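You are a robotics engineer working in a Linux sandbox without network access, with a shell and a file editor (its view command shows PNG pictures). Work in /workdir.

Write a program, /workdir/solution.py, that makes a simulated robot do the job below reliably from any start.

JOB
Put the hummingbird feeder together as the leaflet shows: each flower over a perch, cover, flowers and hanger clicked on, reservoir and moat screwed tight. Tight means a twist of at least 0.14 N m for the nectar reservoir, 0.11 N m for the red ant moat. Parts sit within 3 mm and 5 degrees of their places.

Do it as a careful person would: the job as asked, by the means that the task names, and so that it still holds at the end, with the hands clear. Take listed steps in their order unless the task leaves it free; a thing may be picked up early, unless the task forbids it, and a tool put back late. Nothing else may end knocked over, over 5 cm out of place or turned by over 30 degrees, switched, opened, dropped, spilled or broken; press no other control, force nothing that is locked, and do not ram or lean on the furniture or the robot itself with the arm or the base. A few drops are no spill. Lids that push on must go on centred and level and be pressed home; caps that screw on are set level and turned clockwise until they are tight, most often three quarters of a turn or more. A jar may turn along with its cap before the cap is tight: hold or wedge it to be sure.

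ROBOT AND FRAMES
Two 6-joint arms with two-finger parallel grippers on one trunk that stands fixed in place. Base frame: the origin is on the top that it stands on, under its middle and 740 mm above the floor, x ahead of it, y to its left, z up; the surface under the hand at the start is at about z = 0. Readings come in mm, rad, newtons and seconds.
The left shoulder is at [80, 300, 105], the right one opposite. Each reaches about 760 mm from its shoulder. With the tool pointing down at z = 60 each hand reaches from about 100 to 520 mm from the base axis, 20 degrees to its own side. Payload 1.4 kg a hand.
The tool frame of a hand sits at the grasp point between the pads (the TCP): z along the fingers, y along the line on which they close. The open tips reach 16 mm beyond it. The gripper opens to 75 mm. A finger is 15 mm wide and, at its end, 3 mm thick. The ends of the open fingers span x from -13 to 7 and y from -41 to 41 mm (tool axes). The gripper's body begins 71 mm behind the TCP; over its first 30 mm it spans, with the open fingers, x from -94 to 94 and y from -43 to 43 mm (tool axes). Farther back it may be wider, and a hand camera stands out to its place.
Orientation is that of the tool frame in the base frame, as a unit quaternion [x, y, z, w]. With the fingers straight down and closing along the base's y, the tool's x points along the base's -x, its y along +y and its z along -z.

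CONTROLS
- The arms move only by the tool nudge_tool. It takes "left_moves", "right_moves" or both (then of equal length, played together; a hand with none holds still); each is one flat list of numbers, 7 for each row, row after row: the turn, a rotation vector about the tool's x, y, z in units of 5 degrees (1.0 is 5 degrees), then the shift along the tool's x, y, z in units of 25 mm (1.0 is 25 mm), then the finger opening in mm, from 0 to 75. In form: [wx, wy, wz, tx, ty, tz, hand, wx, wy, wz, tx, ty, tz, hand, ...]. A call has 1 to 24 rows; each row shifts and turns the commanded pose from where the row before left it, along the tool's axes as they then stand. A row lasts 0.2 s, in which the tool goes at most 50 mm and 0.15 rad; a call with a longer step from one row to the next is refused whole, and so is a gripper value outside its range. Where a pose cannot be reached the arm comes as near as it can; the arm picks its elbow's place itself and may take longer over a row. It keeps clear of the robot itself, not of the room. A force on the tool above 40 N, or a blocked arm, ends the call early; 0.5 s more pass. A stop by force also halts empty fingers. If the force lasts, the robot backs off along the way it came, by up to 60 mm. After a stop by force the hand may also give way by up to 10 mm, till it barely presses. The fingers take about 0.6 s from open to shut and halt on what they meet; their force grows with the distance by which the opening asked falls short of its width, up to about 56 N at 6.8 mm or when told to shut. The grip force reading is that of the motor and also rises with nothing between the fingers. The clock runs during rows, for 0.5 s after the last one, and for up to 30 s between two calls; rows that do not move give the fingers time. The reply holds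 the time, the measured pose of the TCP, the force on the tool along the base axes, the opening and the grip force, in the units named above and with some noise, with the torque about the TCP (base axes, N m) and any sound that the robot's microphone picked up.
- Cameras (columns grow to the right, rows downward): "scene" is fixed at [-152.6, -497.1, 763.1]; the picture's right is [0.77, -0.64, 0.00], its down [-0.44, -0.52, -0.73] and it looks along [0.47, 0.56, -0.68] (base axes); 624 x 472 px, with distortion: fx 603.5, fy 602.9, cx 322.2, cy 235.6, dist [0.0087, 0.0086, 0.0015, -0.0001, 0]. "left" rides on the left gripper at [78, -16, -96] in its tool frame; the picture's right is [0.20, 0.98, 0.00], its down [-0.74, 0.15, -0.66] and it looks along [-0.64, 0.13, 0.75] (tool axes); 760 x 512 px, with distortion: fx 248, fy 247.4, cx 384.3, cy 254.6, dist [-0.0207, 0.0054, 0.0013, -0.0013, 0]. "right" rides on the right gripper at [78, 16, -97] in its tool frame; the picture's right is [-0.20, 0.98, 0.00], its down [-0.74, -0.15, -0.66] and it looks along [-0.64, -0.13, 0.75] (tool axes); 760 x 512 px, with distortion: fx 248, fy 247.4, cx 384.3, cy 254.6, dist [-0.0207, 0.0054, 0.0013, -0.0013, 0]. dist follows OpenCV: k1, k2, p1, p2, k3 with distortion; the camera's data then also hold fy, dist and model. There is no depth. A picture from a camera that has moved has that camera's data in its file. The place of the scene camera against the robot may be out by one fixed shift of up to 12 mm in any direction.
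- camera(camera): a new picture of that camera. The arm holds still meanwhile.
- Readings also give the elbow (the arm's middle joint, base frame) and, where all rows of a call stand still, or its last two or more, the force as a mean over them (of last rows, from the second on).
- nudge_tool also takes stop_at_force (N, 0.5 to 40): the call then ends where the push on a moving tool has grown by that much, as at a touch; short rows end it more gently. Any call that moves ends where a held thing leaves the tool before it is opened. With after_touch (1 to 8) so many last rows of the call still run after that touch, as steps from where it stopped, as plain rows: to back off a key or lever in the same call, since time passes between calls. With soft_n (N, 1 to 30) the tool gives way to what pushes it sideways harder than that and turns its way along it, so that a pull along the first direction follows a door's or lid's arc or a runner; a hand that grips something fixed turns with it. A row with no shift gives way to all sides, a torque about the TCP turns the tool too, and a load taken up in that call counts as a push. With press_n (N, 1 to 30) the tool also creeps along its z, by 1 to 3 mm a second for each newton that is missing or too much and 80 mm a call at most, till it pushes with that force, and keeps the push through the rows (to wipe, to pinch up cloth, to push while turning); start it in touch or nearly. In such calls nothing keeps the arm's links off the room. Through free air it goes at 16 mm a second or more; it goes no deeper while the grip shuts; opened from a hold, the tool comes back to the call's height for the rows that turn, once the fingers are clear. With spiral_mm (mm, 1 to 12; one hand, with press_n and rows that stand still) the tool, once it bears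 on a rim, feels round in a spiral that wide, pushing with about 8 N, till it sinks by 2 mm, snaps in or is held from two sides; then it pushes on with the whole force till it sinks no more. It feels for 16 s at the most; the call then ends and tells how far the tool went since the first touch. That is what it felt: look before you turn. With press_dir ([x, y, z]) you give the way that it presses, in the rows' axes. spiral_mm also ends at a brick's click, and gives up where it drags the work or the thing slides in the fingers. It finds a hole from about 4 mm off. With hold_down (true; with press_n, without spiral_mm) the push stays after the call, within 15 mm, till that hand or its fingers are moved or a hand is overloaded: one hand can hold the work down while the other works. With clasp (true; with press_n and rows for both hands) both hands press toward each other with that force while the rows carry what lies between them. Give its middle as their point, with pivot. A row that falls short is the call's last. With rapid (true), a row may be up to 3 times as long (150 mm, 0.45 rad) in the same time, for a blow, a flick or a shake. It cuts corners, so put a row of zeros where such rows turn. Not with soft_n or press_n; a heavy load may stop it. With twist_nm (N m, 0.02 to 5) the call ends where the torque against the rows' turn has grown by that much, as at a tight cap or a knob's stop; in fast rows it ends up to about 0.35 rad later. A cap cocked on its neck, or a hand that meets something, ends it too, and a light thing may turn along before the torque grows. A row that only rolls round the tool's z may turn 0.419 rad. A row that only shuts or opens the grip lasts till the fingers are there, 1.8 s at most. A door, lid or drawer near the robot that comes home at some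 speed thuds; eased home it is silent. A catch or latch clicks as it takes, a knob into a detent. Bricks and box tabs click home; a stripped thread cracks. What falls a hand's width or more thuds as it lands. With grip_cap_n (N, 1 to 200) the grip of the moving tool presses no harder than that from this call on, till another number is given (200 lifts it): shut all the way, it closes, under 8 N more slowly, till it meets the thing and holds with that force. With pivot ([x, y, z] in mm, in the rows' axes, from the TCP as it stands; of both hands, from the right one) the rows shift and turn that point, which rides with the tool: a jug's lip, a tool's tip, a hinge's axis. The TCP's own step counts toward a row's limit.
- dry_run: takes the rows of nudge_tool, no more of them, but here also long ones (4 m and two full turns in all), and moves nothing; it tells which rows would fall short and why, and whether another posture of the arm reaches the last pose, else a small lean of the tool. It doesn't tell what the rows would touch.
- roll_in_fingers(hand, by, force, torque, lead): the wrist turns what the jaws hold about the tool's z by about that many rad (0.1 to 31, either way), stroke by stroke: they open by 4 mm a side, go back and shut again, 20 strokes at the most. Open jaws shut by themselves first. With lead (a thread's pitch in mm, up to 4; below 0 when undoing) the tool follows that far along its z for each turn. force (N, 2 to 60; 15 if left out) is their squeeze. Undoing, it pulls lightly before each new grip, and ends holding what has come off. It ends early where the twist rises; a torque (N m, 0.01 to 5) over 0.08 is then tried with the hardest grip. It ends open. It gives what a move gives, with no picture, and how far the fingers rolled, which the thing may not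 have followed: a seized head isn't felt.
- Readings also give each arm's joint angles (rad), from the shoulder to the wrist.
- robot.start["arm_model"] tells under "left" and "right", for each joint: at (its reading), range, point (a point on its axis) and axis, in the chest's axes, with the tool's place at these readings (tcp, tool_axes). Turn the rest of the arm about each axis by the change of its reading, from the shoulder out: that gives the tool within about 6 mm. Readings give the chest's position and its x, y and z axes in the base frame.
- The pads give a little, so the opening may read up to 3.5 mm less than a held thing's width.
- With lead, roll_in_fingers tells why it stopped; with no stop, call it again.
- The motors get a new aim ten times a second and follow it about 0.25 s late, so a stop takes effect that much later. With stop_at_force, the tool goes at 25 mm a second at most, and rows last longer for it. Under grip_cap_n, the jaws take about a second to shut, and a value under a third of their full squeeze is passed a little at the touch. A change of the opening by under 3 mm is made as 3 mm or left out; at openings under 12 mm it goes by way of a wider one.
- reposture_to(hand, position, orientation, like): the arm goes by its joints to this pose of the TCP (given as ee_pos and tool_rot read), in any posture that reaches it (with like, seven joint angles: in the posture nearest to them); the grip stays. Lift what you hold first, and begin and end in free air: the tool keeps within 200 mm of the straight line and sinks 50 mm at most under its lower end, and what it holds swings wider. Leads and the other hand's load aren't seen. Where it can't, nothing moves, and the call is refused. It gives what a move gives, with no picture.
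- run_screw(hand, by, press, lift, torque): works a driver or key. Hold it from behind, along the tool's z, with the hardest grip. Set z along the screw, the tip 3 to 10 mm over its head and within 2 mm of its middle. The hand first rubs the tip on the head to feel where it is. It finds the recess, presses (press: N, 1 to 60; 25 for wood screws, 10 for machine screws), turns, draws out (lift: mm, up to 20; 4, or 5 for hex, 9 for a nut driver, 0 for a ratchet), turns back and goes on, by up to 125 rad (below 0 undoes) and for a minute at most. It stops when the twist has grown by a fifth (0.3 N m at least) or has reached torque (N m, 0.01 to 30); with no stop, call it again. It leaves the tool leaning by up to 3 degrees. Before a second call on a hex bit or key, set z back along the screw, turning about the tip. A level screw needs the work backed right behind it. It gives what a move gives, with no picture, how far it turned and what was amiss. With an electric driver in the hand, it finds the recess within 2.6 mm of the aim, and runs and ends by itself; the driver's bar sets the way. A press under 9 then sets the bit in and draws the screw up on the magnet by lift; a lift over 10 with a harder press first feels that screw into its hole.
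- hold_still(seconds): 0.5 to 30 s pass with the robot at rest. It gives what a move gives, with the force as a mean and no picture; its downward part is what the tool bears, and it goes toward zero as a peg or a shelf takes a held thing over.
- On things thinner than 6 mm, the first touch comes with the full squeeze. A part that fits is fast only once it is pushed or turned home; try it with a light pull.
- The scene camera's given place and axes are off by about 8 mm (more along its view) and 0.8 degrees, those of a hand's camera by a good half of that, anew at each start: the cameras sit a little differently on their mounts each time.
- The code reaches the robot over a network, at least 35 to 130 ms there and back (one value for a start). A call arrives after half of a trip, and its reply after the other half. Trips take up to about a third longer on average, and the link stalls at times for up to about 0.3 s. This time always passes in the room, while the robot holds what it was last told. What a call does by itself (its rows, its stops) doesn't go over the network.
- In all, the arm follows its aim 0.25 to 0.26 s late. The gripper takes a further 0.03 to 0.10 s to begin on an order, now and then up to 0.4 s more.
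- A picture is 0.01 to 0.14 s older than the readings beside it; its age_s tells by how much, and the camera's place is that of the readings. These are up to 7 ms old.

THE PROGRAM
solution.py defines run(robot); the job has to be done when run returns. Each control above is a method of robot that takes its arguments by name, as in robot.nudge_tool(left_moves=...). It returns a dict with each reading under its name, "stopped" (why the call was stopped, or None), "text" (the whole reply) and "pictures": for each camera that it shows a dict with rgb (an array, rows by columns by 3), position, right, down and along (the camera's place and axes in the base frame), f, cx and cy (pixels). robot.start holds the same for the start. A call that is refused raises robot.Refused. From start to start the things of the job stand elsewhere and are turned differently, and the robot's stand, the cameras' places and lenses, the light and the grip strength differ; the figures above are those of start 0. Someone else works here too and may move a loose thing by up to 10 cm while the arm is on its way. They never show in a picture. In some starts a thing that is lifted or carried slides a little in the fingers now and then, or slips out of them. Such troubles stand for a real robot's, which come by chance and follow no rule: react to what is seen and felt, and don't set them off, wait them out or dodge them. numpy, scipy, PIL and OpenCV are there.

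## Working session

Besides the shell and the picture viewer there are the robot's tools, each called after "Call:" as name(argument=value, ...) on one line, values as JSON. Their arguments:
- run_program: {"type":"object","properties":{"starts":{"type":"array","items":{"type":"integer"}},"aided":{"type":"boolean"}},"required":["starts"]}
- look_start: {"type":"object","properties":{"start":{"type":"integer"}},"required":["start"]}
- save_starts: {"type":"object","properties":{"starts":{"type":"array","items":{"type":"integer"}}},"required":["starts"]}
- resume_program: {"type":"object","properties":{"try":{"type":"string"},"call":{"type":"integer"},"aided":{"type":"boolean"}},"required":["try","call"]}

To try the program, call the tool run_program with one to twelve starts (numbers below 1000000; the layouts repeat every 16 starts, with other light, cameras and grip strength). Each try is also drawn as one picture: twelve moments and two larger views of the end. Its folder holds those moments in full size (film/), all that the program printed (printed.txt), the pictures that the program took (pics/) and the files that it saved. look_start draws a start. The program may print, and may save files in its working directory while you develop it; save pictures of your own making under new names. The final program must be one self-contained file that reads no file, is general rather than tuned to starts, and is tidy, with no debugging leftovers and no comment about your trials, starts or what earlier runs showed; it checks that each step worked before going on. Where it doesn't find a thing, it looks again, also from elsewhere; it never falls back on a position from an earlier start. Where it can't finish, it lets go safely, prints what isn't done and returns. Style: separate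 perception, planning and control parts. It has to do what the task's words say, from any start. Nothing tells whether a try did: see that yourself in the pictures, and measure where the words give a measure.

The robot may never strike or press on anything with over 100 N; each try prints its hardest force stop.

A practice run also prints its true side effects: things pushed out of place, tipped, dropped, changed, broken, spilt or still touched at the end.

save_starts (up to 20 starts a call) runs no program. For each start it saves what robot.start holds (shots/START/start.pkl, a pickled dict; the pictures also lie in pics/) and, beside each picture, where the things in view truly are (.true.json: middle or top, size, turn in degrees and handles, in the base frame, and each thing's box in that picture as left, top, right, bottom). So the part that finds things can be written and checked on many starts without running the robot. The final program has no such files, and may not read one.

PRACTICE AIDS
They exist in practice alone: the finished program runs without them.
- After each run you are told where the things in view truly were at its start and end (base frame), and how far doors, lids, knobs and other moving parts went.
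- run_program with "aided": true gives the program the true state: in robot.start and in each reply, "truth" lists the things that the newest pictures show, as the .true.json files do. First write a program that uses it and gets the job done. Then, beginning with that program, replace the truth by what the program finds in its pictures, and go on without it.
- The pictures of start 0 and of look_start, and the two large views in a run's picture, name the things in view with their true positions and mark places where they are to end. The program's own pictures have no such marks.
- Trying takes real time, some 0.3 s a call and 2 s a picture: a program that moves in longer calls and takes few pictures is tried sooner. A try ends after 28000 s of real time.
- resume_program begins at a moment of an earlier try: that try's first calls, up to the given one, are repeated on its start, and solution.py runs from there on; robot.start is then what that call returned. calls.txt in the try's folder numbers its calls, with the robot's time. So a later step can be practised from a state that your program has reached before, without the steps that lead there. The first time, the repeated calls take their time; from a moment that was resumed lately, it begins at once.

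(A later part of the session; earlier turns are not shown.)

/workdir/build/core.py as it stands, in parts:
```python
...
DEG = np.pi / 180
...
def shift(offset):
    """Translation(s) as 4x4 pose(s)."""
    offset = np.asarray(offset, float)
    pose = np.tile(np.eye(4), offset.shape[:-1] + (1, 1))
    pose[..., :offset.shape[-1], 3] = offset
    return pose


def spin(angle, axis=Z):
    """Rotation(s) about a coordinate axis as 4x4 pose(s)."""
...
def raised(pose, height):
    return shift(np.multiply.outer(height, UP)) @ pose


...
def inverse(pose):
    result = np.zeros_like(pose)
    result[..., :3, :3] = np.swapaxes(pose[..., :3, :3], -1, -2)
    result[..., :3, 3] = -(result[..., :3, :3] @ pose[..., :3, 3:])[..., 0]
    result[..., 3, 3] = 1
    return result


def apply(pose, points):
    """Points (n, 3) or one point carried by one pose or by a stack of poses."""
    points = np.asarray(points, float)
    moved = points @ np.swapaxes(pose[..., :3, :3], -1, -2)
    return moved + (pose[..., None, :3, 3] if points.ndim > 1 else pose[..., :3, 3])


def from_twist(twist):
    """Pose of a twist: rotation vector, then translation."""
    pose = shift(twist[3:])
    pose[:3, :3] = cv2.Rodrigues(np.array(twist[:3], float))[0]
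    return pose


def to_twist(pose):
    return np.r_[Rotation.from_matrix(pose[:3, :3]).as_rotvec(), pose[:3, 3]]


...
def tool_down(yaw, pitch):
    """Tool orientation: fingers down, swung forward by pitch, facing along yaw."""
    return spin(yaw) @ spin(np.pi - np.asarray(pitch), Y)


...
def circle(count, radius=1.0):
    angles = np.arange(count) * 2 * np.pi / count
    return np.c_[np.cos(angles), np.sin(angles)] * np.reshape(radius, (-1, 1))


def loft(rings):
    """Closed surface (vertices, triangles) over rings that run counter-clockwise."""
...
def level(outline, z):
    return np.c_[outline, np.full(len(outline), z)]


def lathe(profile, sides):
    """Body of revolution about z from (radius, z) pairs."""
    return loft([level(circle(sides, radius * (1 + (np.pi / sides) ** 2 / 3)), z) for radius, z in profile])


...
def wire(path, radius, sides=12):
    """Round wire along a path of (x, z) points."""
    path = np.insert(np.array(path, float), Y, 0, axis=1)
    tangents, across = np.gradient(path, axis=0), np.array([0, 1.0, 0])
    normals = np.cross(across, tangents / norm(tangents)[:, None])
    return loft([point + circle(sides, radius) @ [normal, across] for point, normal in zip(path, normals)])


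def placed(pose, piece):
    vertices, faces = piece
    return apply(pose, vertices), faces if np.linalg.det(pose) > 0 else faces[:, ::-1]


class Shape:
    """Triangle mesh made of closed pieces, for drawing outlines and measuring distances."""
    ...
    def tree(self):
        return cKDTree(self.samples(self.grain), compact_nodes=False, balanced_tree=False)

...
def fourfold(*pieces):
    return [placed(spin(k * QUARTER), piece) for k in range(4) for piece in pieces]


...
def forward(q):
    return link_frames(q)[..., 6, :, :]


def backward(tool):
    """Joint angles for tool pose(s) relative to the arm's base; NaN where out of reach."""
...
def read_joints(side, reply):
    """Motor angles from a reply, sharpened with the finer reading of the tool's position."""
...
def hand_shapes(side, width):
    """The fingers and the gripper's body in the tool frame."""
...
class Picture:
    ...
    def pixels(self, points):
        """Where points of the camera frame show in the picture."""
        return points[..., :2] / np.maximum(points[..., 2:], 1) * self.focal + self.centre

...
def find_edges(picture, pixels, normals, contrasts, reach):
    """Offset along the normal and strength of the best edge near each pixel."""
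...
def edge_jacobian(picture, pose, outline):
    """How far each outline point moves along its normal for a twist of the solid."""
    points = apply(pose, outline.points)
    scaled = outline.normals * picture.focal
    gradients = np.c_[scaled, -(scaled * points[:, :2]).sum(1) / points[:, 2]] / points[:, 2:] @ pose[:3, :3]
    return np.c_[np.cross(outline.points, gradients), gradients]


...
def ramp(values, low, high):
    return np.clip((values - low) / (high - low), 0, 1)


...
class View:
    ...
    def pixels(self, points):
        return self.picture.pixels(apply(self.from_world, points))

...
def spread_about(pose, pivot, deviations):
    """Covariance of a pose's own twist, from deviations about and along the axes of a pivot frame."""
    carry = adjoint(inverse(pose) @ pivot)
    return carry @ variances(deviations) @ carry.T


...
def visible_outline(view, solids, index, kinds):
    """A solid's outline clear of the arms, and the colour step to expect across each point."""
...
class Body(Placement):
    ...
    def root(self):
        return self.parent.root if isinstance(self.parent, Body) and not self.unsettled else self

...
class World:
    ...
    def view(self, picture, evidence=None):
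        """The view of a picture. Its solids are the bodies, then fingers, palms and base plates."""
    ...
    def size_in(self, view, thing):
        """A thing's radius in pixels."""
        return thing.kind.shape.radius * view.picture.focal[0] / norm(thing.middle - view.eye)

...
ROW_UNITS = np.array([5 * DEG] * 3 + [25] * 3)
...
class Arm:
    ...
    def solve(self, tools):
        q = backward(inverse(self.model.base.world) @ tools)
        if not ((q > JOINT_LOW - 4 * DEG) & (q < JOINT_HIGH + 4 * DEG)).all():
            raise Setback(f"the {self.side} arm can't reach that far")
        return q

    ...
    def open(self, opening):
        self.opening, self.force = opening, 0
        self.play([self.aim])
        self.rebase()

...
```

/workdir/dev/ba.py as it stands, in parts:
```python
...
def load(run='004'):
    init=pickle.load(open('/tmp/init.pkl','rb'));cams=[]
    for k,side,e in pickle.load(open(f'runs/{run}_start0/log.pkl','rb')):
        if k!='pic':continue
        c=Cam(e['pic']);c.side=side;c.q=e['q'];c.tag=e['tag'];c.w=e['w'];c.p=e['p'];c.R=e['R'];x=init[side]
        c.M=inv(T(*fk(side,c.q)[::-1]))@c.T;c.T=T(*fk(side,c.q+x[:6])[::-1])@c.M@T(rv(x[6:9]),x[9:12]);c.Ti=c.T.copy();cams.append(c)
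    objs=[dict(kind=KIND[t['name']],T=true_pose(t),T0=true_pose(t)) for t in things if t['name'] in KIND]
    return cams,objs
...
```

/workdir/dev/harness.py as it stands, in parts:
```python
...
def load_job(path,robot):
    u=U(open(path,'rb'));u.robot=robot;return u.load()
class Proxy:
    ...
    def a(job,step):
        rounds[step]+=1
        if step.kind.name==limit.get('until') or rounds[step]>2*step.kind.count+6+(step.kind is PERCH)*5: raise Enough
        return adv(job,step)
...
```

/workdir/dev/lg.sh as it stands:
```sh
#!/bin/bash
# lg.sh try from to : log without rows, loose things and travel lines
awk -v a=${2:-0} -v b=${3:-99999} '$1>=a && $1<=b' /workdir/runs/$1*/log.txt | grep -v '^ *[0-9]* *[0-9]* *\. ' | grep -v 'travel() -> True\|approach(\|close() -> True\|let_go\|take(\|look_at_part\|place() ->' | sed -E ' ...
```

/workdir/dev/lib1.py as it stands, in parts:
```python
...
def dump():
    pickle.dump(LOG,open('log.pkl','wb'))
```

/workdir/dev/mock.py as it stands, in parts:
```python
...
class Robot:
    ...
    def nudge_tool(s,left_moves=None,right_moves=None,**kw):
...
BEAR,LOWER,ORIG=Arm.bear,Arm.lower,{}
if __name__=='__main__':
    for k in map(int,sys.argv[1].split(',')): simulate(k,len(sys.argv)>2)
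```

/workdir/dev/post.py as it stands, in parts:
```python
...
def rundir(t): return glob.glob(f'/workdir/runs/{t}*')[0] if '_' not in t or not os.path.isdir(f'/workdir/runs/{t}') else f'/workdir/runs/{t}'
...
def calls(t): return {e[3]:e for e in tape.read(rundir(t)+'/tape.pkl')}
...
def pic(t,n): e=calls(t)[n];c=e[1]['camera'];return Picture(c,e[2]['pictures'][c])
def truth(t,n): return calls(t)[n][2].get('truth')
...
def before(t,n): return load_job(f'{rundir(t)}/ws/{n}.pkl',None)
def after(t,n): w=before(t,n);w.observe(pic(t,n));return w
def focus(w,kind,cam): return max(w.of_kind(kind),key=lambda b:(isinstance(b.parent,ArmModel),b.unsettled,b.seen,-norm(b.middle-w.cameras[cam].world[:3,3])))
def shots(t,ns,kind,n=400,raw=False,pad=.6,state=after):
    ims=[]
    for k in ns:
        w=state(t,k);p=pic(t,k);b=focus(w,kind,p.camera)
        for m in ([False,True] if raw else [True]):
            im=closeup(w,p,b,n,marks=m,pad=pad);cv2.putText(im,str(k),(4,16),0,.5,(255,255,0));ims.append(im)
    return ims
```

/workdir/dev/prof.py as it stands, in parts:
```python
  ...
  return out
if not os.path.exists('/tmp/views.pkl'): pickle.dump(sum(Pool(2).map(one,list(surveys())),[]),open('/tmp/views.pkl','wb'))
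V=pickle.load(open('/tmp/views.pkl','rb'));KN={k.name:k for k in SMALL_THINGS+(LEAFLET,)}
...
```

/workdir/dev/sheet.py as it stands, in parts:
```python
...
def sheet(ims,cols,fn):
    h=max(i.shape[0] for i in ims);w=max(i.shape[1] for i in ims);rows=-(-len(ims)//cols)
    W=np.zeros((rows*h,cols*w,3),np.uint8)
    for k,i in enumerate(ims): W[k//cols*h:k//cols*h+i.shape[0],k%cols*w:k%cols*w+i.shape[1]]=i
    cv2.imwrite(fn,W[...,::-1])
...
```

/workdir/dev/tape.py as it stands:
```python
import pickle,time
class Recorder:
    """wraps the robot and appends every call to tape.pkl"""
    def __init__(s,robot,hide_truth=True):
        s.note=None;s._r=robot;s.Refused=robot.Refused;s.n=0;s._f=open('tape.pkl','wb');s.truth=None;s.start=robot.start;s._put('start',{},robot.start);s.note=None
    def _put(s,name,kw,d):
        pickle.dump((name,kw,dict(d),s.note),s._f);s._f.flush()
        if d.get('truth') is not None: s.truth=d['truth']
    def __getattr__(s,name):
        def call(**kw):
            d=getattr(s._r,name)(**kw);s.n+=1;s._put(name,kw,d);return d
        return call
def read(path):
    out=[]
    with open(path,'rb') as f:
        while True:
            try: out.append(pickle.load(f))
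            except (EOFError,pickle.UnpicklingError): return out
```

Call:
run_program(starts=[0], aided=true)

```text
start 0: the program ran to its end; ended at 321 s after 231 calls; force stops 0; side effects: none; picture: runs/046_start0/film.png
truly, at the start (base frame, mm): feeder basin middle [250.0, 21.0, 13.0], turned -64.0 degrees; white baffle ring middle [422.0, 457.0, 9.0], turned -120.0 degrees; green perch middle [169.0, 316.0, 10.0], turned 160.0 degrees; green perch middle [328.0, 389.0, 10.0], turned 97.0 degrees; green perch middle [349.0, -336.0, 10.0], turned 141.0 degrees; green perch middle [431.0, 35.0, 10.0], turned -166.0 degrees; feeder cover middle [364.0, 266.0, 15.0], turned -87.0 degrees; yellow flower port middle [219.0, 187.0, 11.0], turned -86.0 degrees; yellow flower port middle [216.0, -201.0, 11.0], turned -122.0 degrees; yellow flower port middle [419.0, 105.0, 11.0], turned -137.0 degrees; yellow flower port middle [360.0, -244.0, 11.0], turned -26.0 degrees; nectar reservoir middle [155.0, -69.0, 29.0], turned -58.0 degrees; red ant moat middle [445.0, -286.0, 20.0], turned -120.0 degrees; hanger middle [447.0, -42.0, 8.0], turned 2.0 degrees; drying block middle [410.0, -150.0, 13.0], turned -90.0 degrees; leaflet middle [614.0, 20.0, 133.0], turned -90.0 degrees
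truly, at the end (base frame, mm): feeder basin middle [250.0, 21.0, 13.0], turned -64.0 degrees; white baffle ring middle [422.0, 457.0, 9.0], turned -120.0 degrees; green perch middle [169.0, 316.0, 10.0], turned 160.0 degrees; green perch middle [328.0, 389.0, 10.0], turned 97.0 degrees; green perch middle [349.0, -336.0, 10.0], turned 141.0 degrees; green perch middle [431.0, 35.0, 10.0], turned -166.0 degrees; feeder cover middle [364.0, 266.0, 15.0], turned -87.0 degrees; yellow flower port middle [219.0, 187.0, 11.0], turned -86.0 degrees; yellow flower port middle [216.0, -201.0, 11.0], turned -122.0 degrees; yellow flower port middle [419.0, 105.0, 11.0], turned -137.0 degrees; yellow flower port middle [360.0, -244.0, 11.0], turned -26.0 degrees; nectar reservoir middle [155.0, -69.0, 29.0], turned -58.0 degrees; red ant moat middle [445.0, -286.0, 20.0], turned -120.0 degrees; hanger middle [447.0, -42.0, 8.0], turned 2.0 degrees; drying block middle [410.0, -150.0, 13.0], turned -90.0 degrees; leaflet middle [614.0, 20.0, 133.0], turned -90.0 degrees
ud5 tail2 std [0.65 0.47 0.73] ac [0.43, 0.18, -0.01] wrist [0.11 0.01 0.  ] dt 1.41
ud5 tail8 std [0.99 0.49 0.83] ac [0.61, 0.43, 0.3] wrist [0.04 0.01 0.  ] dt 2.61
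ud1 std [0.38 0.28 0.31] ac [0.55, 0.53, 0.24] wrist [0.01 0.01 0.  ] dt 1.41
ud.3 std [0.18 0.26 0.24] ac [0.77, 0.54, 0.25] wrist [0.01 0.   0.  ] dt 1.40
ud.03 std [0.06 0.05 0.14] ac [0.84, 0.75, 0.65] wrist [0. 0. 0.] dt 1.41
ud5 stopf std [0.83 0.35 0.87] ac [0.32, -0.1, -0.15] wrist [0.14 0.05 0.  ] dt 1.41
ud5 soft std [0.25 0.19 0.28] ac [-0.12, -0.35, 0.25] wrist [0.03 0.01 0.  ] dt 1.40
ud5 twist std [0.56 0.32 0.58] ac [0.23, 0.11, 0.2] wrist [0.11 0.01 0.03] dt 1.41
ud5 then zero std [0.71 0.3  0.63] ac [0.42, 0.24, 0.38] wrist [0.15 0.01 0.  ] dt 2.02
grip std [0.33 0.19 0.09] ac [0.66, 0.29, -0.02] wrist [0.   0.01 0.01] dt 1.01
```

```bash
cd /workdir; cat > solution.py <<'EOF'
import sys;sys.path[:0]=['/workdir/build','/workdir/dev']
from core import *
import pickle
def run(r):
    out=[];rng=np.random.default_rng(0);side='left';aim=read_joints(side,r.start)
    def go(q,tag,n=1,tail=2,**kw):
        nonlocal aim
        P=forward(np.linspace(aim,q,n+1));tw=np.array([to_twist(a) for a in inverse(P[:-1])@P[1:]])
        rows=np.c_[np.r_[tw,np.zeros((tail,6))]/ROW_UNITS,np.full(n+tail,75)]
        d=r.nudge_tool(left_moves=rows.ravel().tolist(),**kw);aim=q;out.append((tag,q,read_joints(side,d),d['stopped'],d['clock']))
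    home=shift([220,-250,110])@tool_down(-40*DEG,15*DEG)
    go(backward(home),'go',12)
    for tag,kw in(('plain',{}),('soft',dict(soft_n=30))):
        for i in range(50): go(backward(shift(rng.normal(0,.8,3))@home),tag+' small',**kw)
        for k in range(5):
            go(backward(raised(home,25)@shift(rng.normal(0,5,3))),tag+' up',4,**kw);go(backward(raised(home,18)),tag+' at',2,**kw)
            for h in(14.5,11,7.5,4,.5): go(backward(raised(home,h)),tag+' down',3,**kw)
        for k in range(8):
            go(backward(raised(home,30)@from_twist(np.r_[rng.normal(0,.08,3),rng.normal(0,12,3)])),tag+' far',5,**kw);go(backward(home),tag+' back',5,**kw)
    pickle.dump(out,open('jit.pkl','wb'))
EOF
```

```text
(no output)
```

Call:
run_program(starts=[0], aided=true)

```text
start 0: the program ran to its end; ended at 301 s after 203 calls; force stops 0; side effects: none; picture: runs/047_start0/film.png
truly, at the start (base frame, mm): feeder basin middle [250.0, 21.0, 13.0], turned -64.0 degrees; white baffle ring middle [422.0, 457.0, 9.0], turned -120.0 degrees; green perch middle [169.0, 316.0, 10.0], turned 160.0 degrees; green perch middle [328.0, 389.0, 10.0], turned 97.0 degrees; green perch middle [349.0, -336.0, 10.0], turned 141.0 degrees; green perch middle [431.0, 35.0, 10.0], turned -166.0 degrees; feeder cover middle [364.0, 266.0, 15.0], turned -87.0 degrees; yellow flower port middle [219.0, 187.0, 11.0], turned -86.0 degrees; yellow flower port middle [216.0, -201.0, 11.0], turned -122.0 degrees; yellow flower port middle [419.0, 105.0, 11.0], turned -137.0 degrees; yellow flower port middle [360.0, -244.0, 11.0], turned -26.0 degrees; nectar reservoir middle [155.0, -69.0, 29.0], turned -58.0 degrees; red ant moat middle [445.0, -286.0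, 20.0], turned -120.0 degrees; hanger middle [447.0, -42.0, 8.0], turned 2.0 degrees; drying block middle [410.0, -150.0, 13.0], turned -90.0 degrees; leaflet middle [614.0, 20.0, 133.0], turned -90.0 degrees
truly, at the end (base frame, mm): feeder basin middle [250.0, 21.0, 13.0], turned -64.0 degrees; white baffle ring middle [422.0, 457.0, 9.0], turned -120.0 degrees; green perch middle [169.0, 316.0, 10.0], turned 160.0 degrees; green perch middle [328.0, 389.0, 10.0], turned 97.0 degrees; green perch middle [349.0, -336.0, 10.0], turned 141.0 degrees; green perch middle [431.0, 35.0, 10.0], turned -166.0 degrees; feeder cover middle [364.0, 266.0, 15.0], turned -87.0 degrees; yellow flower port middle [219.0, 187.0, 11.0], turned -86.0 degrees; yellow flower port middle [216.0, -201.0, 11.0], turned -122.0 degrees; yellow flower port middle [419.0, 105.0, 11.0], turned -137.0 degrees; yellow flower port middle [360.0, -244.0, 11.0], turned -26.0 degrees; nectar reservoir middle [155.0, -69.0, 29.0], turned -58.0 degrees; red ant moat middle [445.0, -286.0, 20.0], turned -120.0 degrees; hanger middle [447.0, -42.0, 8.0], turned 2.0 degrees; drying block middle [410.0, -150.0, 13.0], turned -90.0 degrees; leaflet middle [614.0, 20.0, 133.0], turned -90.0 degrees
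```

```bash
cd /workdir; cat > /tmp/c.py <<'EOF'
import sys;sys.path.insert(0,'/workdir/dev')
from post import *
np.set_printoptions(precision=2,sign=' ',floatmode='fixed')
O=pickle.load(open(glob.glob('/workdir/runs/047*/jit.pkl')[0],'rb'));T=np.array([o[0] for o in O]);A=np.array([o[1] for o in O]);Q=np.array([o[2] for o in O])
E=(forward(A)-forward(Q))[:,:3,3];print({o[3] for o in O})
for m in('plain','soft'):
  for t in('small','at','down','back'):
    k=T==m+' '+t;print(m,t,'err mean',E[k].mean(0),'std',E[k].std(0),'joint mean',((A-Q)[k]/DEG).mean(0),'std',((A-Q)[k]/DEG).std(0))
  k=np.flatnonzero(T==m+' small')[1:]
  for j in range(3):
    x=(A[k,j]-Q[k-1,j])/DEG;y=(A[k,j]-Q[k,j])/DEG;o=np.argsort(x);print(' j',j,' '.join(f'{x[g].mean():.2f}>{y[g].mean():.2f}±{y[g].std():.2f}' for g in np.array_split(o,7)))
  k=np.flatnonzero((T==m+' down')|(T==m+' at'));print(E[k].reshape(5,6,3)[:,:,0]);print(E[k].reshape(5,6,3)[:,:,1])
EOF
python3 /tmp/c.py
```

```text
{None}
plain small err mean [ 1.41  0.22  0.36] std [ 0.71  0.82  0.77] joint mean [ 0.01 -0.14  0.11 -0.29 -0.43 -0.15] std [ 0.10  0.21  0.28  0.24  0.11  0.14]
plain at err mean [ 1.53 -0.73 -0.79] std [ 0.96  1.15  0.81] joint mean [ 0.02  0.02  0.18 -0.53 -0.25 -0.25] std [ 0.09  0.01  0.17  0.23  0.04  0.14]
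plain down err mean [ 2.12 -1.02 -1.53] std [ 0.31  0.50  1.02] joint mean [ 0.07  0.04  0.34 -0.85 -0.23 -0.20] std [ 0.07  0.04  0.20  0.19  0.03  0.13]
plain back err mean [ 0.83 -0.74 -2.50] std [ 1.46  1.98  0.88] joint mean [ 0.02  0.29  0.22 -0.48 -0.01 -0.03] std [ 0.12  0.19  0.23  0.50  0.53  0.50]
 j 0 -0.32>-0.09±0.04 -0.15>0.01±0.11 -0.06>-0.04±0.08 0.02>0.02±0.10 0.07>0.03±0.06 0.14>0.05±0.09 0.37>0.11±0.09
 j 1 -0.55>-0.41±0.11 -0.35>-0.27±0.08 -0.25>-0.23±0.05 -0.18>-0.15±0.04 -0.05>-0.05±0.04 0.06>0.00±0.05 0.27>0.19±0.11
 j 2 -0.55>-0.25±0.20 -0.29>-0.11±0.18 0.02>0.03±0.06 0.16>0.07±0.16 0.26>0.12±0.13 0.41>0.35±0.10 0.77>0.48±0.16
[[ 1.39  1.97  1.88  1.68  2.12  2.38]
 [ 2.96  1.93  2.00  2.23  2.19  2.48]
 [ 1.29  2.11  1.93  2.11  2.42  2.33]
 [ 2.01  2.41  1.27  1.99  2.33  2.09]
 [ 0.02  1.94  1.79  2.48  2.89  2.01]]
[[-1.12 -0.85 -1.23 -0.75 -1.03 -0.85]
 [-1.16 -0.90 -1.61 -1.56 -0.60 -0.54]
 [-0.23 -0.39 -1.15 -0.98 -0.53 -0.56]
 [-2.28 -2.01 -0.63 -1.57 -0.99 -1.13]
 [ 1.16 -2.40 -1.11 -0.83 -1.07 -0.19]]
soft small err mean [-0.42 -3.04 -2.79] std [ 0.57  0.87  0.67] joint mean [-0.15  0.29  0.31 -0.77  0.45 -0.23] std [ 0.06  0.16  0.16  0.18  0.06  0.18]
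soft at err mean [ 0.57 -3.49 -4.13] std [ 0.31  0.27  1.11] joint mean [-0.13  0.20  0.74 -1.40  0.36 -0.16] std [ 0.04  0.18  0.12  0.11  0.01  0.25]
soft down err mean [ 0.87 -3.43 -4.47] std [ 0.37  0.31  0.93] joint mean [-0.09  0.24  0.77 -1.50  0.35 -0.11] std [ 0.05  0.11  0.15  0.14  0.01  0.21]
soft back err mean [ 0.87 -2.99 -5.40] std [ 0.94  1.25  0.90] joint mean [-0.19  0.33  0.86 -1.55  0.06 -0.07] std [ 0.09  0.17  0.21  0.35  0.51  0.38]
 j 0 -0.53>-0.22±0.03 -0.34>-0.17±0.03 -0.19>-0.14±0.04 -0.14>-0.15±0.04 -0.07>-0.14±0.05 0.02>-0.12±0.04 0.23>-0.08±0.04
 j 1 -0.14>0.02±0.06 0.08>0.17±0.03 0.21>0.24±0.05 0.34>0.33±0.03 0.43>0.37±0.04 0.49>0.41±0.04 0.61>0.49±0.07
 j 2 -0.23>0.11±0.08 0.06>0.15±0.08 0.19>0.22±0.04 0.28>0.27±0.04 0.42>0.39±0.06 0.61>0.50±0.07 0.85>0.50±0.06
[[ 0.80  0.69  0.84  1.12  0.94  1.33]
 [ 0.92  0.74  1.05  1.01  1.12  1.59]
 [ 0.72  1.35  1.20  1.49  1.14  0.74]
 [ 0.36  0.28  0.37  0.62  0.96  0.80]
 [ 0.07  0.48  0.17  0.80  0.34  0.67]]
[[-3.22 -2.80 -3.14 -3.26 -3.23 -3.46]
 [-3.22 -3.16 -3.37 -3.08 -3.33 -3.27]
 [-3.39 -3.45 -3.30 -3.66 -3.29 -2.81]
 [-3.88 -3.74 -3.82 -3.27 -3.82 -3.70]
 [-3.75 -3.95 -3.50 -3.58 -3.82 -3.85]]
```

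```bash
cd /workdir; dev/lg.sh 043_start2 0 | grep 'lower\|SETB\|put_on\|set_down\|screw\|press_ag' | sed -E 's/\(.*tilt([0-9]+).*/ t\1/; s/lower\(\) ->//' | tr '\n' '|'; echo; dev/lg.sh 043_start2 795 | head -20; python3 - <<'EOF'
import sys;sys.path.insert(0,'/workdir/dev')
from post import *
for t,a,b in(('043_start0',689,1030),('043_start2',560,800)):
  C=calls(t);print(t,[(n,[(x['centre'][:2],x['yaw']) for x in C[n][2]['truth'] if x['name']=='feeder cover']) for n in sorted(C) if a<=n<=b and C[n][0]=='camera'].__repr__().replace('.0','').replace('[','').replace(']','').replace('((','(').replace(', ',' '))
EOF
```

```text
39 set_down t0|44  -0.07 |55 set_down t4|61  0.56 |74 set_down t0|79  -0.47 |90 put_on t20|111  -0.64 |125 put_on t0|155  0.05 |179 put_on t1|200  -0.30 |214 put_on t10|236  0.30 |256 put_on t31|277  0.14 |295 put_on t22|319  0.02 |327 == CK a flower|337 put_on t1|359  0.50 |359 press(flower flower@[324 59 43])|366 == CK a flower|366 examine(flower flower@[324 59 41]) -> True |366 == CK a flower|374 put_on t0|387  6.31 |416  3.04 |416 press(flower flower@[325 -10 46])|425 == CK a flower|425 examine(flower flower@[324 -10 41]) -> True |425 == CK a flower|435 put_on t1|453  6.07 |471  1.90 |471 press(flower flower@[254 -10 45])|480 == CK a flower|480 examine(flower flower@[256 -10 41]) -> True |480 == CK a flower|489 put_on t31|510  4.30 |510 press(flower flower@[257 58 47])|517 == CK a flower|517 examine(flower flower@[255 59 41]) -> True |517 == CK a flower|529 put_on t50|550  0.92 |554 screw(reservoir reservoir@[290 24 114])|640 put_on t28|668  5.84 |688  -1.02 |692 screw(moat moat@[293 23 193])|
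802 LOOK left floF
813 LOOK left moaF~[1.2 0.1 -0.4] 
815 LOOK left moaF~[0.9 0 -0.6] 
815 == CK a moat
815 examine(moat moat@[298 37 189]) -> True 
815 == CK a moat
815 == CK a hanger
815 pick() -> [left tilt3 at[91 -84 22] c3.4 b[] gNone] 
817 LOOK left 
826 LOOK left hanH[2.1 2.6 3.9]
826 PRINT Trying again: no way to move the hanger.
826 == CK a hanger
826 PRINT Trying again: no way to move the hanger.
826 == CK a hanger
826 PRINT Trying again: no way to move the hanger.
826 == CK a hanger
826 PRINT Trying again: no way to move the hanger.
043_start0 (689 (266 11 91)) (692 (266 11 91)) (707 (266 11 91)) (719 (266 11 91)) (731 (266 12 90)) (746 (261 12 88)) (757 (260 12 88)) (769 (257 15 39)) (771 (257 15 39)) (774 (257 15 39)) (785 (260 14 -27)) (787 (260 14 -27)) (789 (260 14 -27)) (797 (260 14 -27)) (799 (260 14 -27)) (802 (260 14 -27)) (809 (260 14 -27)) (810 (260 14 -27)) (823 (260 14 -28)) (826 (260 14 -28)) (839 (260 14 -28)) (851 (257 14 -29)) (865 (255 14 -29)) (877 (254 14 -29)) (890 (252 14 -31)) (901 (251 13 -31)) (912 (250 13 -31)) (926 (246 13 -34)) (941 (244 11 -35)) (952 (238 14 -69)) (954 (238 14 -69)) (957 (238 14 -69)) (964 (238 14 -69)) (966 (238 14 -69)) (974 (238 14 -69)) (976 (238 14 -69)) (981 (238 14 -69)) (984 (238 14 -69)) (986 (238 14 -69)) (993 (238 14 -69)) (994 (238 14 -69)) (1008 (238 14 -69)) (1012 (238 14 -69)) (1026 (237 14 -69)) (1028 (237 14 -69)) (1030 (237 14 -69))
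043_start2 (569 (297 20 89)) (581 (297 19 89)) (593 (297 20 89)) (605 (297 20 89)) (618 (298 21 88)) (630 (299 19 51)) (632 (299 19 51)) (635 (299 19 51)) (640 (299 19 51)) (642 (299 19 51)) (644 (299 19 51)) (651 (299 19 51)) (652 (299 19 51)) (659 (299 19 51)) (660 (299 19 51)) (670 (299 19 51)) (677 (299 19 51)) (678 (299 19 51)) (692 (299 18 52)) (696 (299 18 52)) (708 (299 19 51)) (719 (299 20 50)) (735 (299 29 44)) (749 (300 29 44)) (763 (299 30 44)) (776 (299 30 44)) (789 (299 32 42))
```

```bash
cd /workdir; cat > /tmp/c.py <<'EOF'
import sys;sys.path.insert(0,'/workdir/dev')
from post import *
t='043_start2'
for n in(817,826): print([x for x in truth(t,n) if x['name']=='hanger'],focus(before(t,n),HANGER,'left').middle,focus(after(t,n),HANGER,'left').middle)
sheet(shots(t,[817,826],HANGER,330,raw=True)+shots(t,[826],HANGER,330,state=before)+shots('043_start0',[964,981,993,994,1008],HANGER,330),5,'/tmp/s.png')
EOF
python3 /tmp/c.py
```

```text
[{'name': 'hanger', 'centre': [98.0, -105.0, 8.0], 'size': [34.0, 28.0, 63.0], 'yaw': -1.0, 'tilt': 101, 'foot_top_z': [-12.0, 28.0]}] [  91.1 -102.6    8.4] [  91.  -102.6    8.4]
[{'name': 'hanger', 'centre': [97.0, -105.0, 47.0], 'size': [34.0, 28.0, 63.0], 'yaw': -1.0, 'tilt': 101, 'foot_top_z': [27.0, 67.0]}] [  90.7 -102.3   47.3] [ 90.1 -99.2  51.3]
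```

View /tmp/s.png

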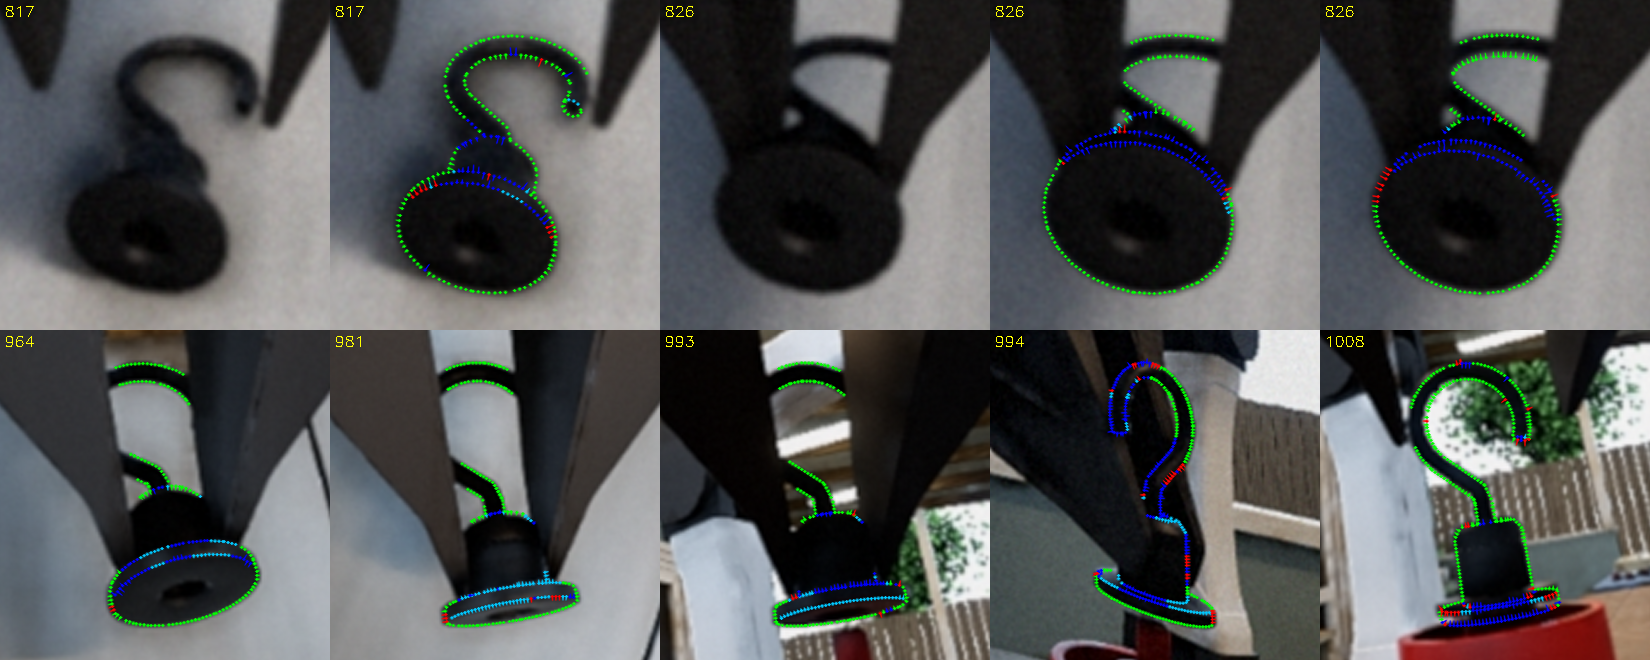

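```bash
cd /workdir; cat > dev/calib.py <<'EOF'
import sys;sys.path.insert(0,'/workdir/dev')
from post import *
np.set_printoptions(precision=2)
def basin(a):
    return [lathe([(a['R0'],0),(a['R'],a['H']),(a['Ri'],a['H']),(a['Rf'],a['zf'])],64),lathe([(5,4.6),(5,a['post'])],16)]+fourfold(box((65,a['lug']),(-a['lw'],a['lw']),(0,a['lh'])),box((84-a['pw'],84+a['pw']),(-a['pw'],a['pw']),(4.4,a['ph'])))
def baffle(a): return [lathe([(a['R'],0),(a['R'],a['t']),(a['r'],a['t']),(a['r'],a['H']),(a['h'],a['H']),(a['h'],1)],40)]
def cover(a):
    sp=lathe([(a['sr'],11.2),(a['sr'],a['sh']-1.2),(a['sr']-.7,a['sh']),(1.7,a['sh']),(1.7,a['sh']+.1)],12)
    return [lathe([(a['R0'],a['z0']),(a['R'],a['t']),(a['r'],a['t']),(a['r'],a['H']),(a['h'],a['H']),(a['h'],1)],64)]+fourfold(placed(shift([a['S']]),sp))
def perch(a):
    wall=circle(24);hole=a['hole']*wall/abs(wall).max(1)[:,None];b,L=a['br'],a['L']
    bar=lathe([(b/2,-L),(.875*b,1.1-L),(b,2.6-L),(b,L-2.6),(.875*b,L-1.1),(b/2,L)],12)
    return [loft([level(a['R']*wall,0),level(a['R']*wall,a['H']),level(hole,a['H']),level(hole,1)]),placed(raised(spin(QUARTER,Y),a['az']),lathe([(a['ar'],6),(a['ar'],a['x'])],12)),placed(shift([a['x'],0,a['bz']])@spin(QUARTER,X),bar)]
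def flower(a): return [lathe([(a['r'],0),(a['r'],a['z']),(a['R'],a['z']),(a['R1'],a['H']),(a['h'],a['H']),(a['h'],a['H']+.1)],24)]
def reservoir(a): return [lathe([(a['n'],0),(a['n'],a['z0']-.5),(a['c'],a['z0']),(a['c']+.2,a['z1']),(a['R'],a['z2']),(a['R'],a['z3']),(a['R4'],a['z4']),(a['R5'],a['z5']),(a['R5'],a['z6']),(a['s'],a['z6']+.2),(a['s'],a['H'])],32)]
def moat(a): return [lathe([(a['R0'],0),(a['R'],a['H']),(a['Ri'],a['H']),(a['Ri'],4.4),(a['r'],4.4),(a['r'],a['z']),(a['s'],a['z']),(a['s'],a['top'])],32)]
def hanger(a):
    arc=np.linspace(a['a0']/10,a['a1']/10,18);arc=np.linspace(-.72+a['a0']/14,3.57+a['a1']/14,18)
    hook=np.vstack([[0,19],[0,a['k']],[.8,a['k']+2.8],np.c_[a['hx']+a['hr']*np.cos(arc),a['hz']+a['hr']*np.sin(arc)]])
    return [lathe([(a['R'],a['z0']),(a['R'],a['t']),(a['r'],a['t']),(a['r'],a['H']),(a['r1'],a['H1'])],24),wire(hook,a['w'])]
M={BASIN:(basin,dict(R0=67,R=67.1,H=26,Ri=64,Rf=63.6,zf=4.6,post=19.6,lug=92.2,lw=8.5,lh=4.4,pw=3.4,ph=20.8)),
BAFFLE:(baffle,dict(R=38.1,t=2.6,r=10.4,H=18,h=5.3)),COVER:(cover,dict(R0=71,z0=0,R=71,t=11.2,r=18.8,H=29,h=14.2,sr=3.7,sh=22,S=48.5)),
PERCH:(perch,dict(R=7.8,H=19,hole=3.7,az=3.8,ar=2.8,x=31.7,bz=3.4,br=2.8,L=21.4)),FLOWER:(flower,dict(r=8.6,z=14.8,R=13.35,R1=13.35,H=22,h=3.7)),
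RESERVOIR:(reservoir,dict(n=13.85,z0=17,c=17.3,z1=21.5,R=29,z2=46.2,z3=120.7,R4=24.5,z4=127.7,R5=18.7,z5=132.3,z6=134.8,s=3.7,H=148.3)),
MOAT:(moat,dict(R0=24.4,R=24.4,H=26.1,Ri=21.4,r=9,z=28.2,s=3.85,top=39.5)),
HANGER:(hanger,dict(R=14,z0=0,t=2.8,r=8.4,H=18,r1=6.6,H1=20.5,k=25.5,hx=0,hr=13.9,hz=46,w=2.2,a0=0,a1=0))}
def gather(t):
    f=rundir(t)+'/views.pkl'
    if not os.path.exists(f):
        out=[]
        for n in sorted(int(os.path.basename(x)[:-4]) for x in glob.glob(rundir(t)+'/ws/*')):
            p=pic(t,n)
            if p.camera=='scene': continue
            b4=before(t,n);w=after(t,n);v=w.view(p);T=truth(t,n) or [];items=[]
            for i,b in enumerate(w.bodies):
                if b.kind in M and b.seen and not b.unsettled and not isinstance(b.root.parent,ArmModel) and w.size_in(v,b)>18: items.append((i,b.kind,bool(b.parent),w.size_in(v,b)))
            out.append((n,[(k,P) if k else None for k,(s,P) in zip(v.kinds,v.solids)],[(s.vertices,P) for s,P in v.solids[-6:]],{s:a.width for s,a in w.arms.items()},v.spheres,items))
        with open(f,'wb') as h: P_=H.P(h);P_.dump(out)
    return [(t,*e) for e in load_job(f,None)]
class V: pass
def fit(kind,data,most=45,where=None):
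    f,a0=M[kind];keys=list(a0);a=dict(a0);cases=sorted([(size,e,i) for e in data for i,k,on,size in e[-1] if k is kind and where in(None,on)],key=lambda c:-c[0])[:most*2:2]
    pics={(e[0],e[1]):pic(e[0],e[1]) for _,e,_ in cases};moves=[np.zeros(6) for _ in cases]
    for it,reach in enumerate((3,3,2,2)):
        sh=Shape(f(a));dv=np.array([(np.vstack([v for v,_ in f({**a,k:a[k]+.05})])-sh.vertices)/.05 for k in keys])
        ts=np.linspace(0,1,60)[:,None,None];E=sh.edges;tree=cKDTree((sh.vertices[E[:,0]]*(1-ts)+sh.vertices[E[:,1]]*ts).reshape(-1,3))
        N=np.zeros((len(keys),)*2);g=np.zeros(len(keys));back=[];rms=[]
        for (size,(t,n,sol,hands,widths,spheres,_),i),mv in zip(cases,moves):
            v=V();v.picture=p=pics[t,n];v.spheres=spheres;kinds=[s[0] if s else None for s in sol]
            solids=[(s[0].shape,s[1]) for s in sol if s]+[(hand_shapes(side,round(max(widths[side],1),1))[piece],hands[2*piece+j][1]) for piece in(0,1) for j,side in enumerate(SIDES)]+[(PLATE,h[1]) for h in hands[4:]]
            P0=solids[i][1];Pz=P0@from_twist(mv);solids[i]=(sh,Pz);o,con=visible_outline(v,solids,i,kinds)
            if len(o)<20: back.append(None);continue
            X_=apply(Pz,o.points);off,st=find_edges(p,p.pixels(X_),o.normals,con,reach);J=edge_jacobian(p,Pz,o);idx=tree.query(o.points)[1];tt,e=ts[idx//len(E),0],E[idx%len(E)]
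            D=((dv[:,e[:,0]]*(1-tt)+dv[:,e[:,1]]*tt)*J[None,:,3:]).sum(2).T;outer=con.any(1);wt=ramp(st,1,7)/(1+(off/(reach/3))**2)*min(.35,40/len(o))/.45**2
            L=np.c_[J,outer];cov=np.zeros((7,7));cov[:6,:6]=spread_about(np.eye(4),shift(kind.shape.middle),[.008]*3+[.45]*3);cov[6,6]=.2**2;Li=L.T@(L*wt[:,None])+np.linalg.inv(cov);LD=L.T@(D*wt[:,None]);lg=L.T@(wt*off)-np.linalg.inv(cov)@np.r_[mv,0]
            N+=D.T@(D*wt[:,None])-LD.T@np.linalg.solve(Li,LD);g+=D.T@(wt*off)-LD.T@np.linalg.solve(Li,lg);back.append((Li,LD,lg));rms.append(np.mean(abs(off)[st>2]))
        N+=np.eye(len(keys))/1.;g-=np.array([a[k]-a0[k] for k in keys])/1.;d=np.linalg.solve(N,g)
        for k,x in zip(keys,d): a[k]+=x
        for mv,b in zip(moves,back):
            if b: mv+=np.linalg.solve(b[0],b[2]-b[1]@d)[:6]
    s=np.sqrt(np.diag(np.linalg.inv(N)));print(kind.name,where,len(cases),'res %.2f'%np.mean(rms),' '.join(f'{k}:{a0[k]}>{a[k]:.2f}'+('?' if x>.25 else '') for k,x in zip(keys,s)))
if __name__=='__main__':
    data=[e for t in sys.argv[1].split(',') for e in gather(t)]
    if len(sys.argv)>2:
        for k in M:
            if sys.argv[2]=='all' or k.name[:3] in sys.argv[2]:
                for where in ((False,) if k is BASIN else (False,True)):
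                    if any(kk is k and on==where for e in data for _,kk,on,_ in e[-1]): fit(k,data,30,where)
EOF
export OMP_NUM_THREADS=1; (python3 dev/calib.py 043_start0 & python3 dev/calib.py 043_start2; wait); time python3 dev/calib.py 043_start0,043_start2 all
```

```text
basin False 30 res 0.59 R0:67>67.61 R:67.1>67.59 H:26>25.37 Ri:64>63.93 Rf:63.6>63.80 zf:4.6>3.94 post:19.6>19.10? lug:92.2>92.53 lw:8.5>8.68 lh:4.4>3.17 pw:3.4>3.43 ph:20.8>20.06
baffle False 7 res 0.38 R:38.1>38.20 t:2.6>1.55 r:10.4>11.06 H:18>16.79 h:5.3>5.29
baffle True 2 res 0.42 R:38.1>38.33? t:2.6>0.72 r:10.4>10.93 H:18>18.00? h:5.3>5.30?
cover False 13 res 0.48 R0:71>70.42 z0:0>0.39? R:71>71.35 t:11.2>10.62 r:18.8>18.60 H:29>28.79 h:14.2>13.93 sr:3.7>3.03 sh:22>21.84 S:48.5>48.79
cover True 30 res 0.48 R0:71>70.84 z0:0>0.12? R:71>71.51 t:11.2>10.40 r:18.8>19.09 H:29>28.42 h:14.2>14.36 sr:3.7>3.68 sh:22>21.49 S:48.5>48.90
perch False 30 res 0.41 R:7.8>7.88 H:19>18.80 hole:3.7>3.56 az:3.8>3.63 ar:2.8>2.99 x:31.7>31.85 bz:3.4>3.17 br:2.8>2.80 L:21.4>21.33
perch True 30 res 0.38 R:7.8>8.02 H:19>19.26 hole:3.7>3.70 az:3.8>3.62 ar:2.8>2.99 x:31.7>31.51 bz:3.4>2.69 br:2.8>2.74 L:21.4>21.44
flower False 30 res 0.53 r:8.6>8.93 z:14.8>14.26 R:13.35>13.45 R1:13.35>13.67 H:22>21.68 h:3.7>3.80
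flower True 30 res 0.52 r:8.6>8.88 z:14.8>14.34 R:13.35>13.45 R1:13.35>13.67 H:22>21.97 h:3.7>3.86
reservoir False 30 res 0.53 n:13.85>13.88 z0:17>17.24 c:17.3>17.96 z1:21.5>23.70? R:29>28.77 z2:46.2>45.59 z3:120.7>121.19 R4:24.5>23.97? z4:127.7>127.44? R5:18.7>18.81 z5:132.3>133.11? z6:134.8>134.19 s:3.7>3.44 H:148.3>147.76
reservoir True 30 res 0.45 n:13.85>13.85? z0:17>18.14 c:17.3>18.18 z1:21.5>19.85? R:29>28.91 z2:46.2>46.14 z3:120.7>121.24 R4:24.5>25.09? z4:127.7>127.48? R5:18.7>18.81 z5:132.3>132.87 z6:134.8>134.82 s:3.7>3.32 H:148.3>147.79
moat False 30 res 0.48 R0:24.4>24.34 R:24.4>24.65 H:26.1>25.96 Ri:21.4>21.45 r:9>9.21 z:28.2>27.92 s:3.85>3.82 top:39.5>38.87
moat True 14 res 0.56 R0:24.4>24.62 R:24.4>24.63 H:26.1>26.09 Ri:21.4>21.90 r:9>9.14 z:28.2>28.01 s:3.85>3.60 top:39.5>39.50
hanger False 30 res 0.41 R:14>14.59 z0:0>0.23 t:2.8>2.91 r:8.4>8.51 H:18>18.23 r1:6.6>6.75 H1:20.5>19.86 k:25.5>25.74 hx:0>-0.02 hr:13.9>13.85 hz:46>45.87 w:2.2>2.25 a0:0>-0.62? a1:0>0.12
hanger True 1 res 0.30 R:14>15.05 z0:0>0.79? t:2.8>3.06? r:8.4>8.67 H:18>17.83? r1:6.6>6.84? H1:20.5>20.09? k:25.5>25.56? hx:0>0.00? hr:13.9>13.98 hz:46>46.01? w:2.2>2.23 a0:0>-0.04? a1:0>-0.06?
real	0m14.347s
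user	0m15.178s
sys	0m0.717s
```

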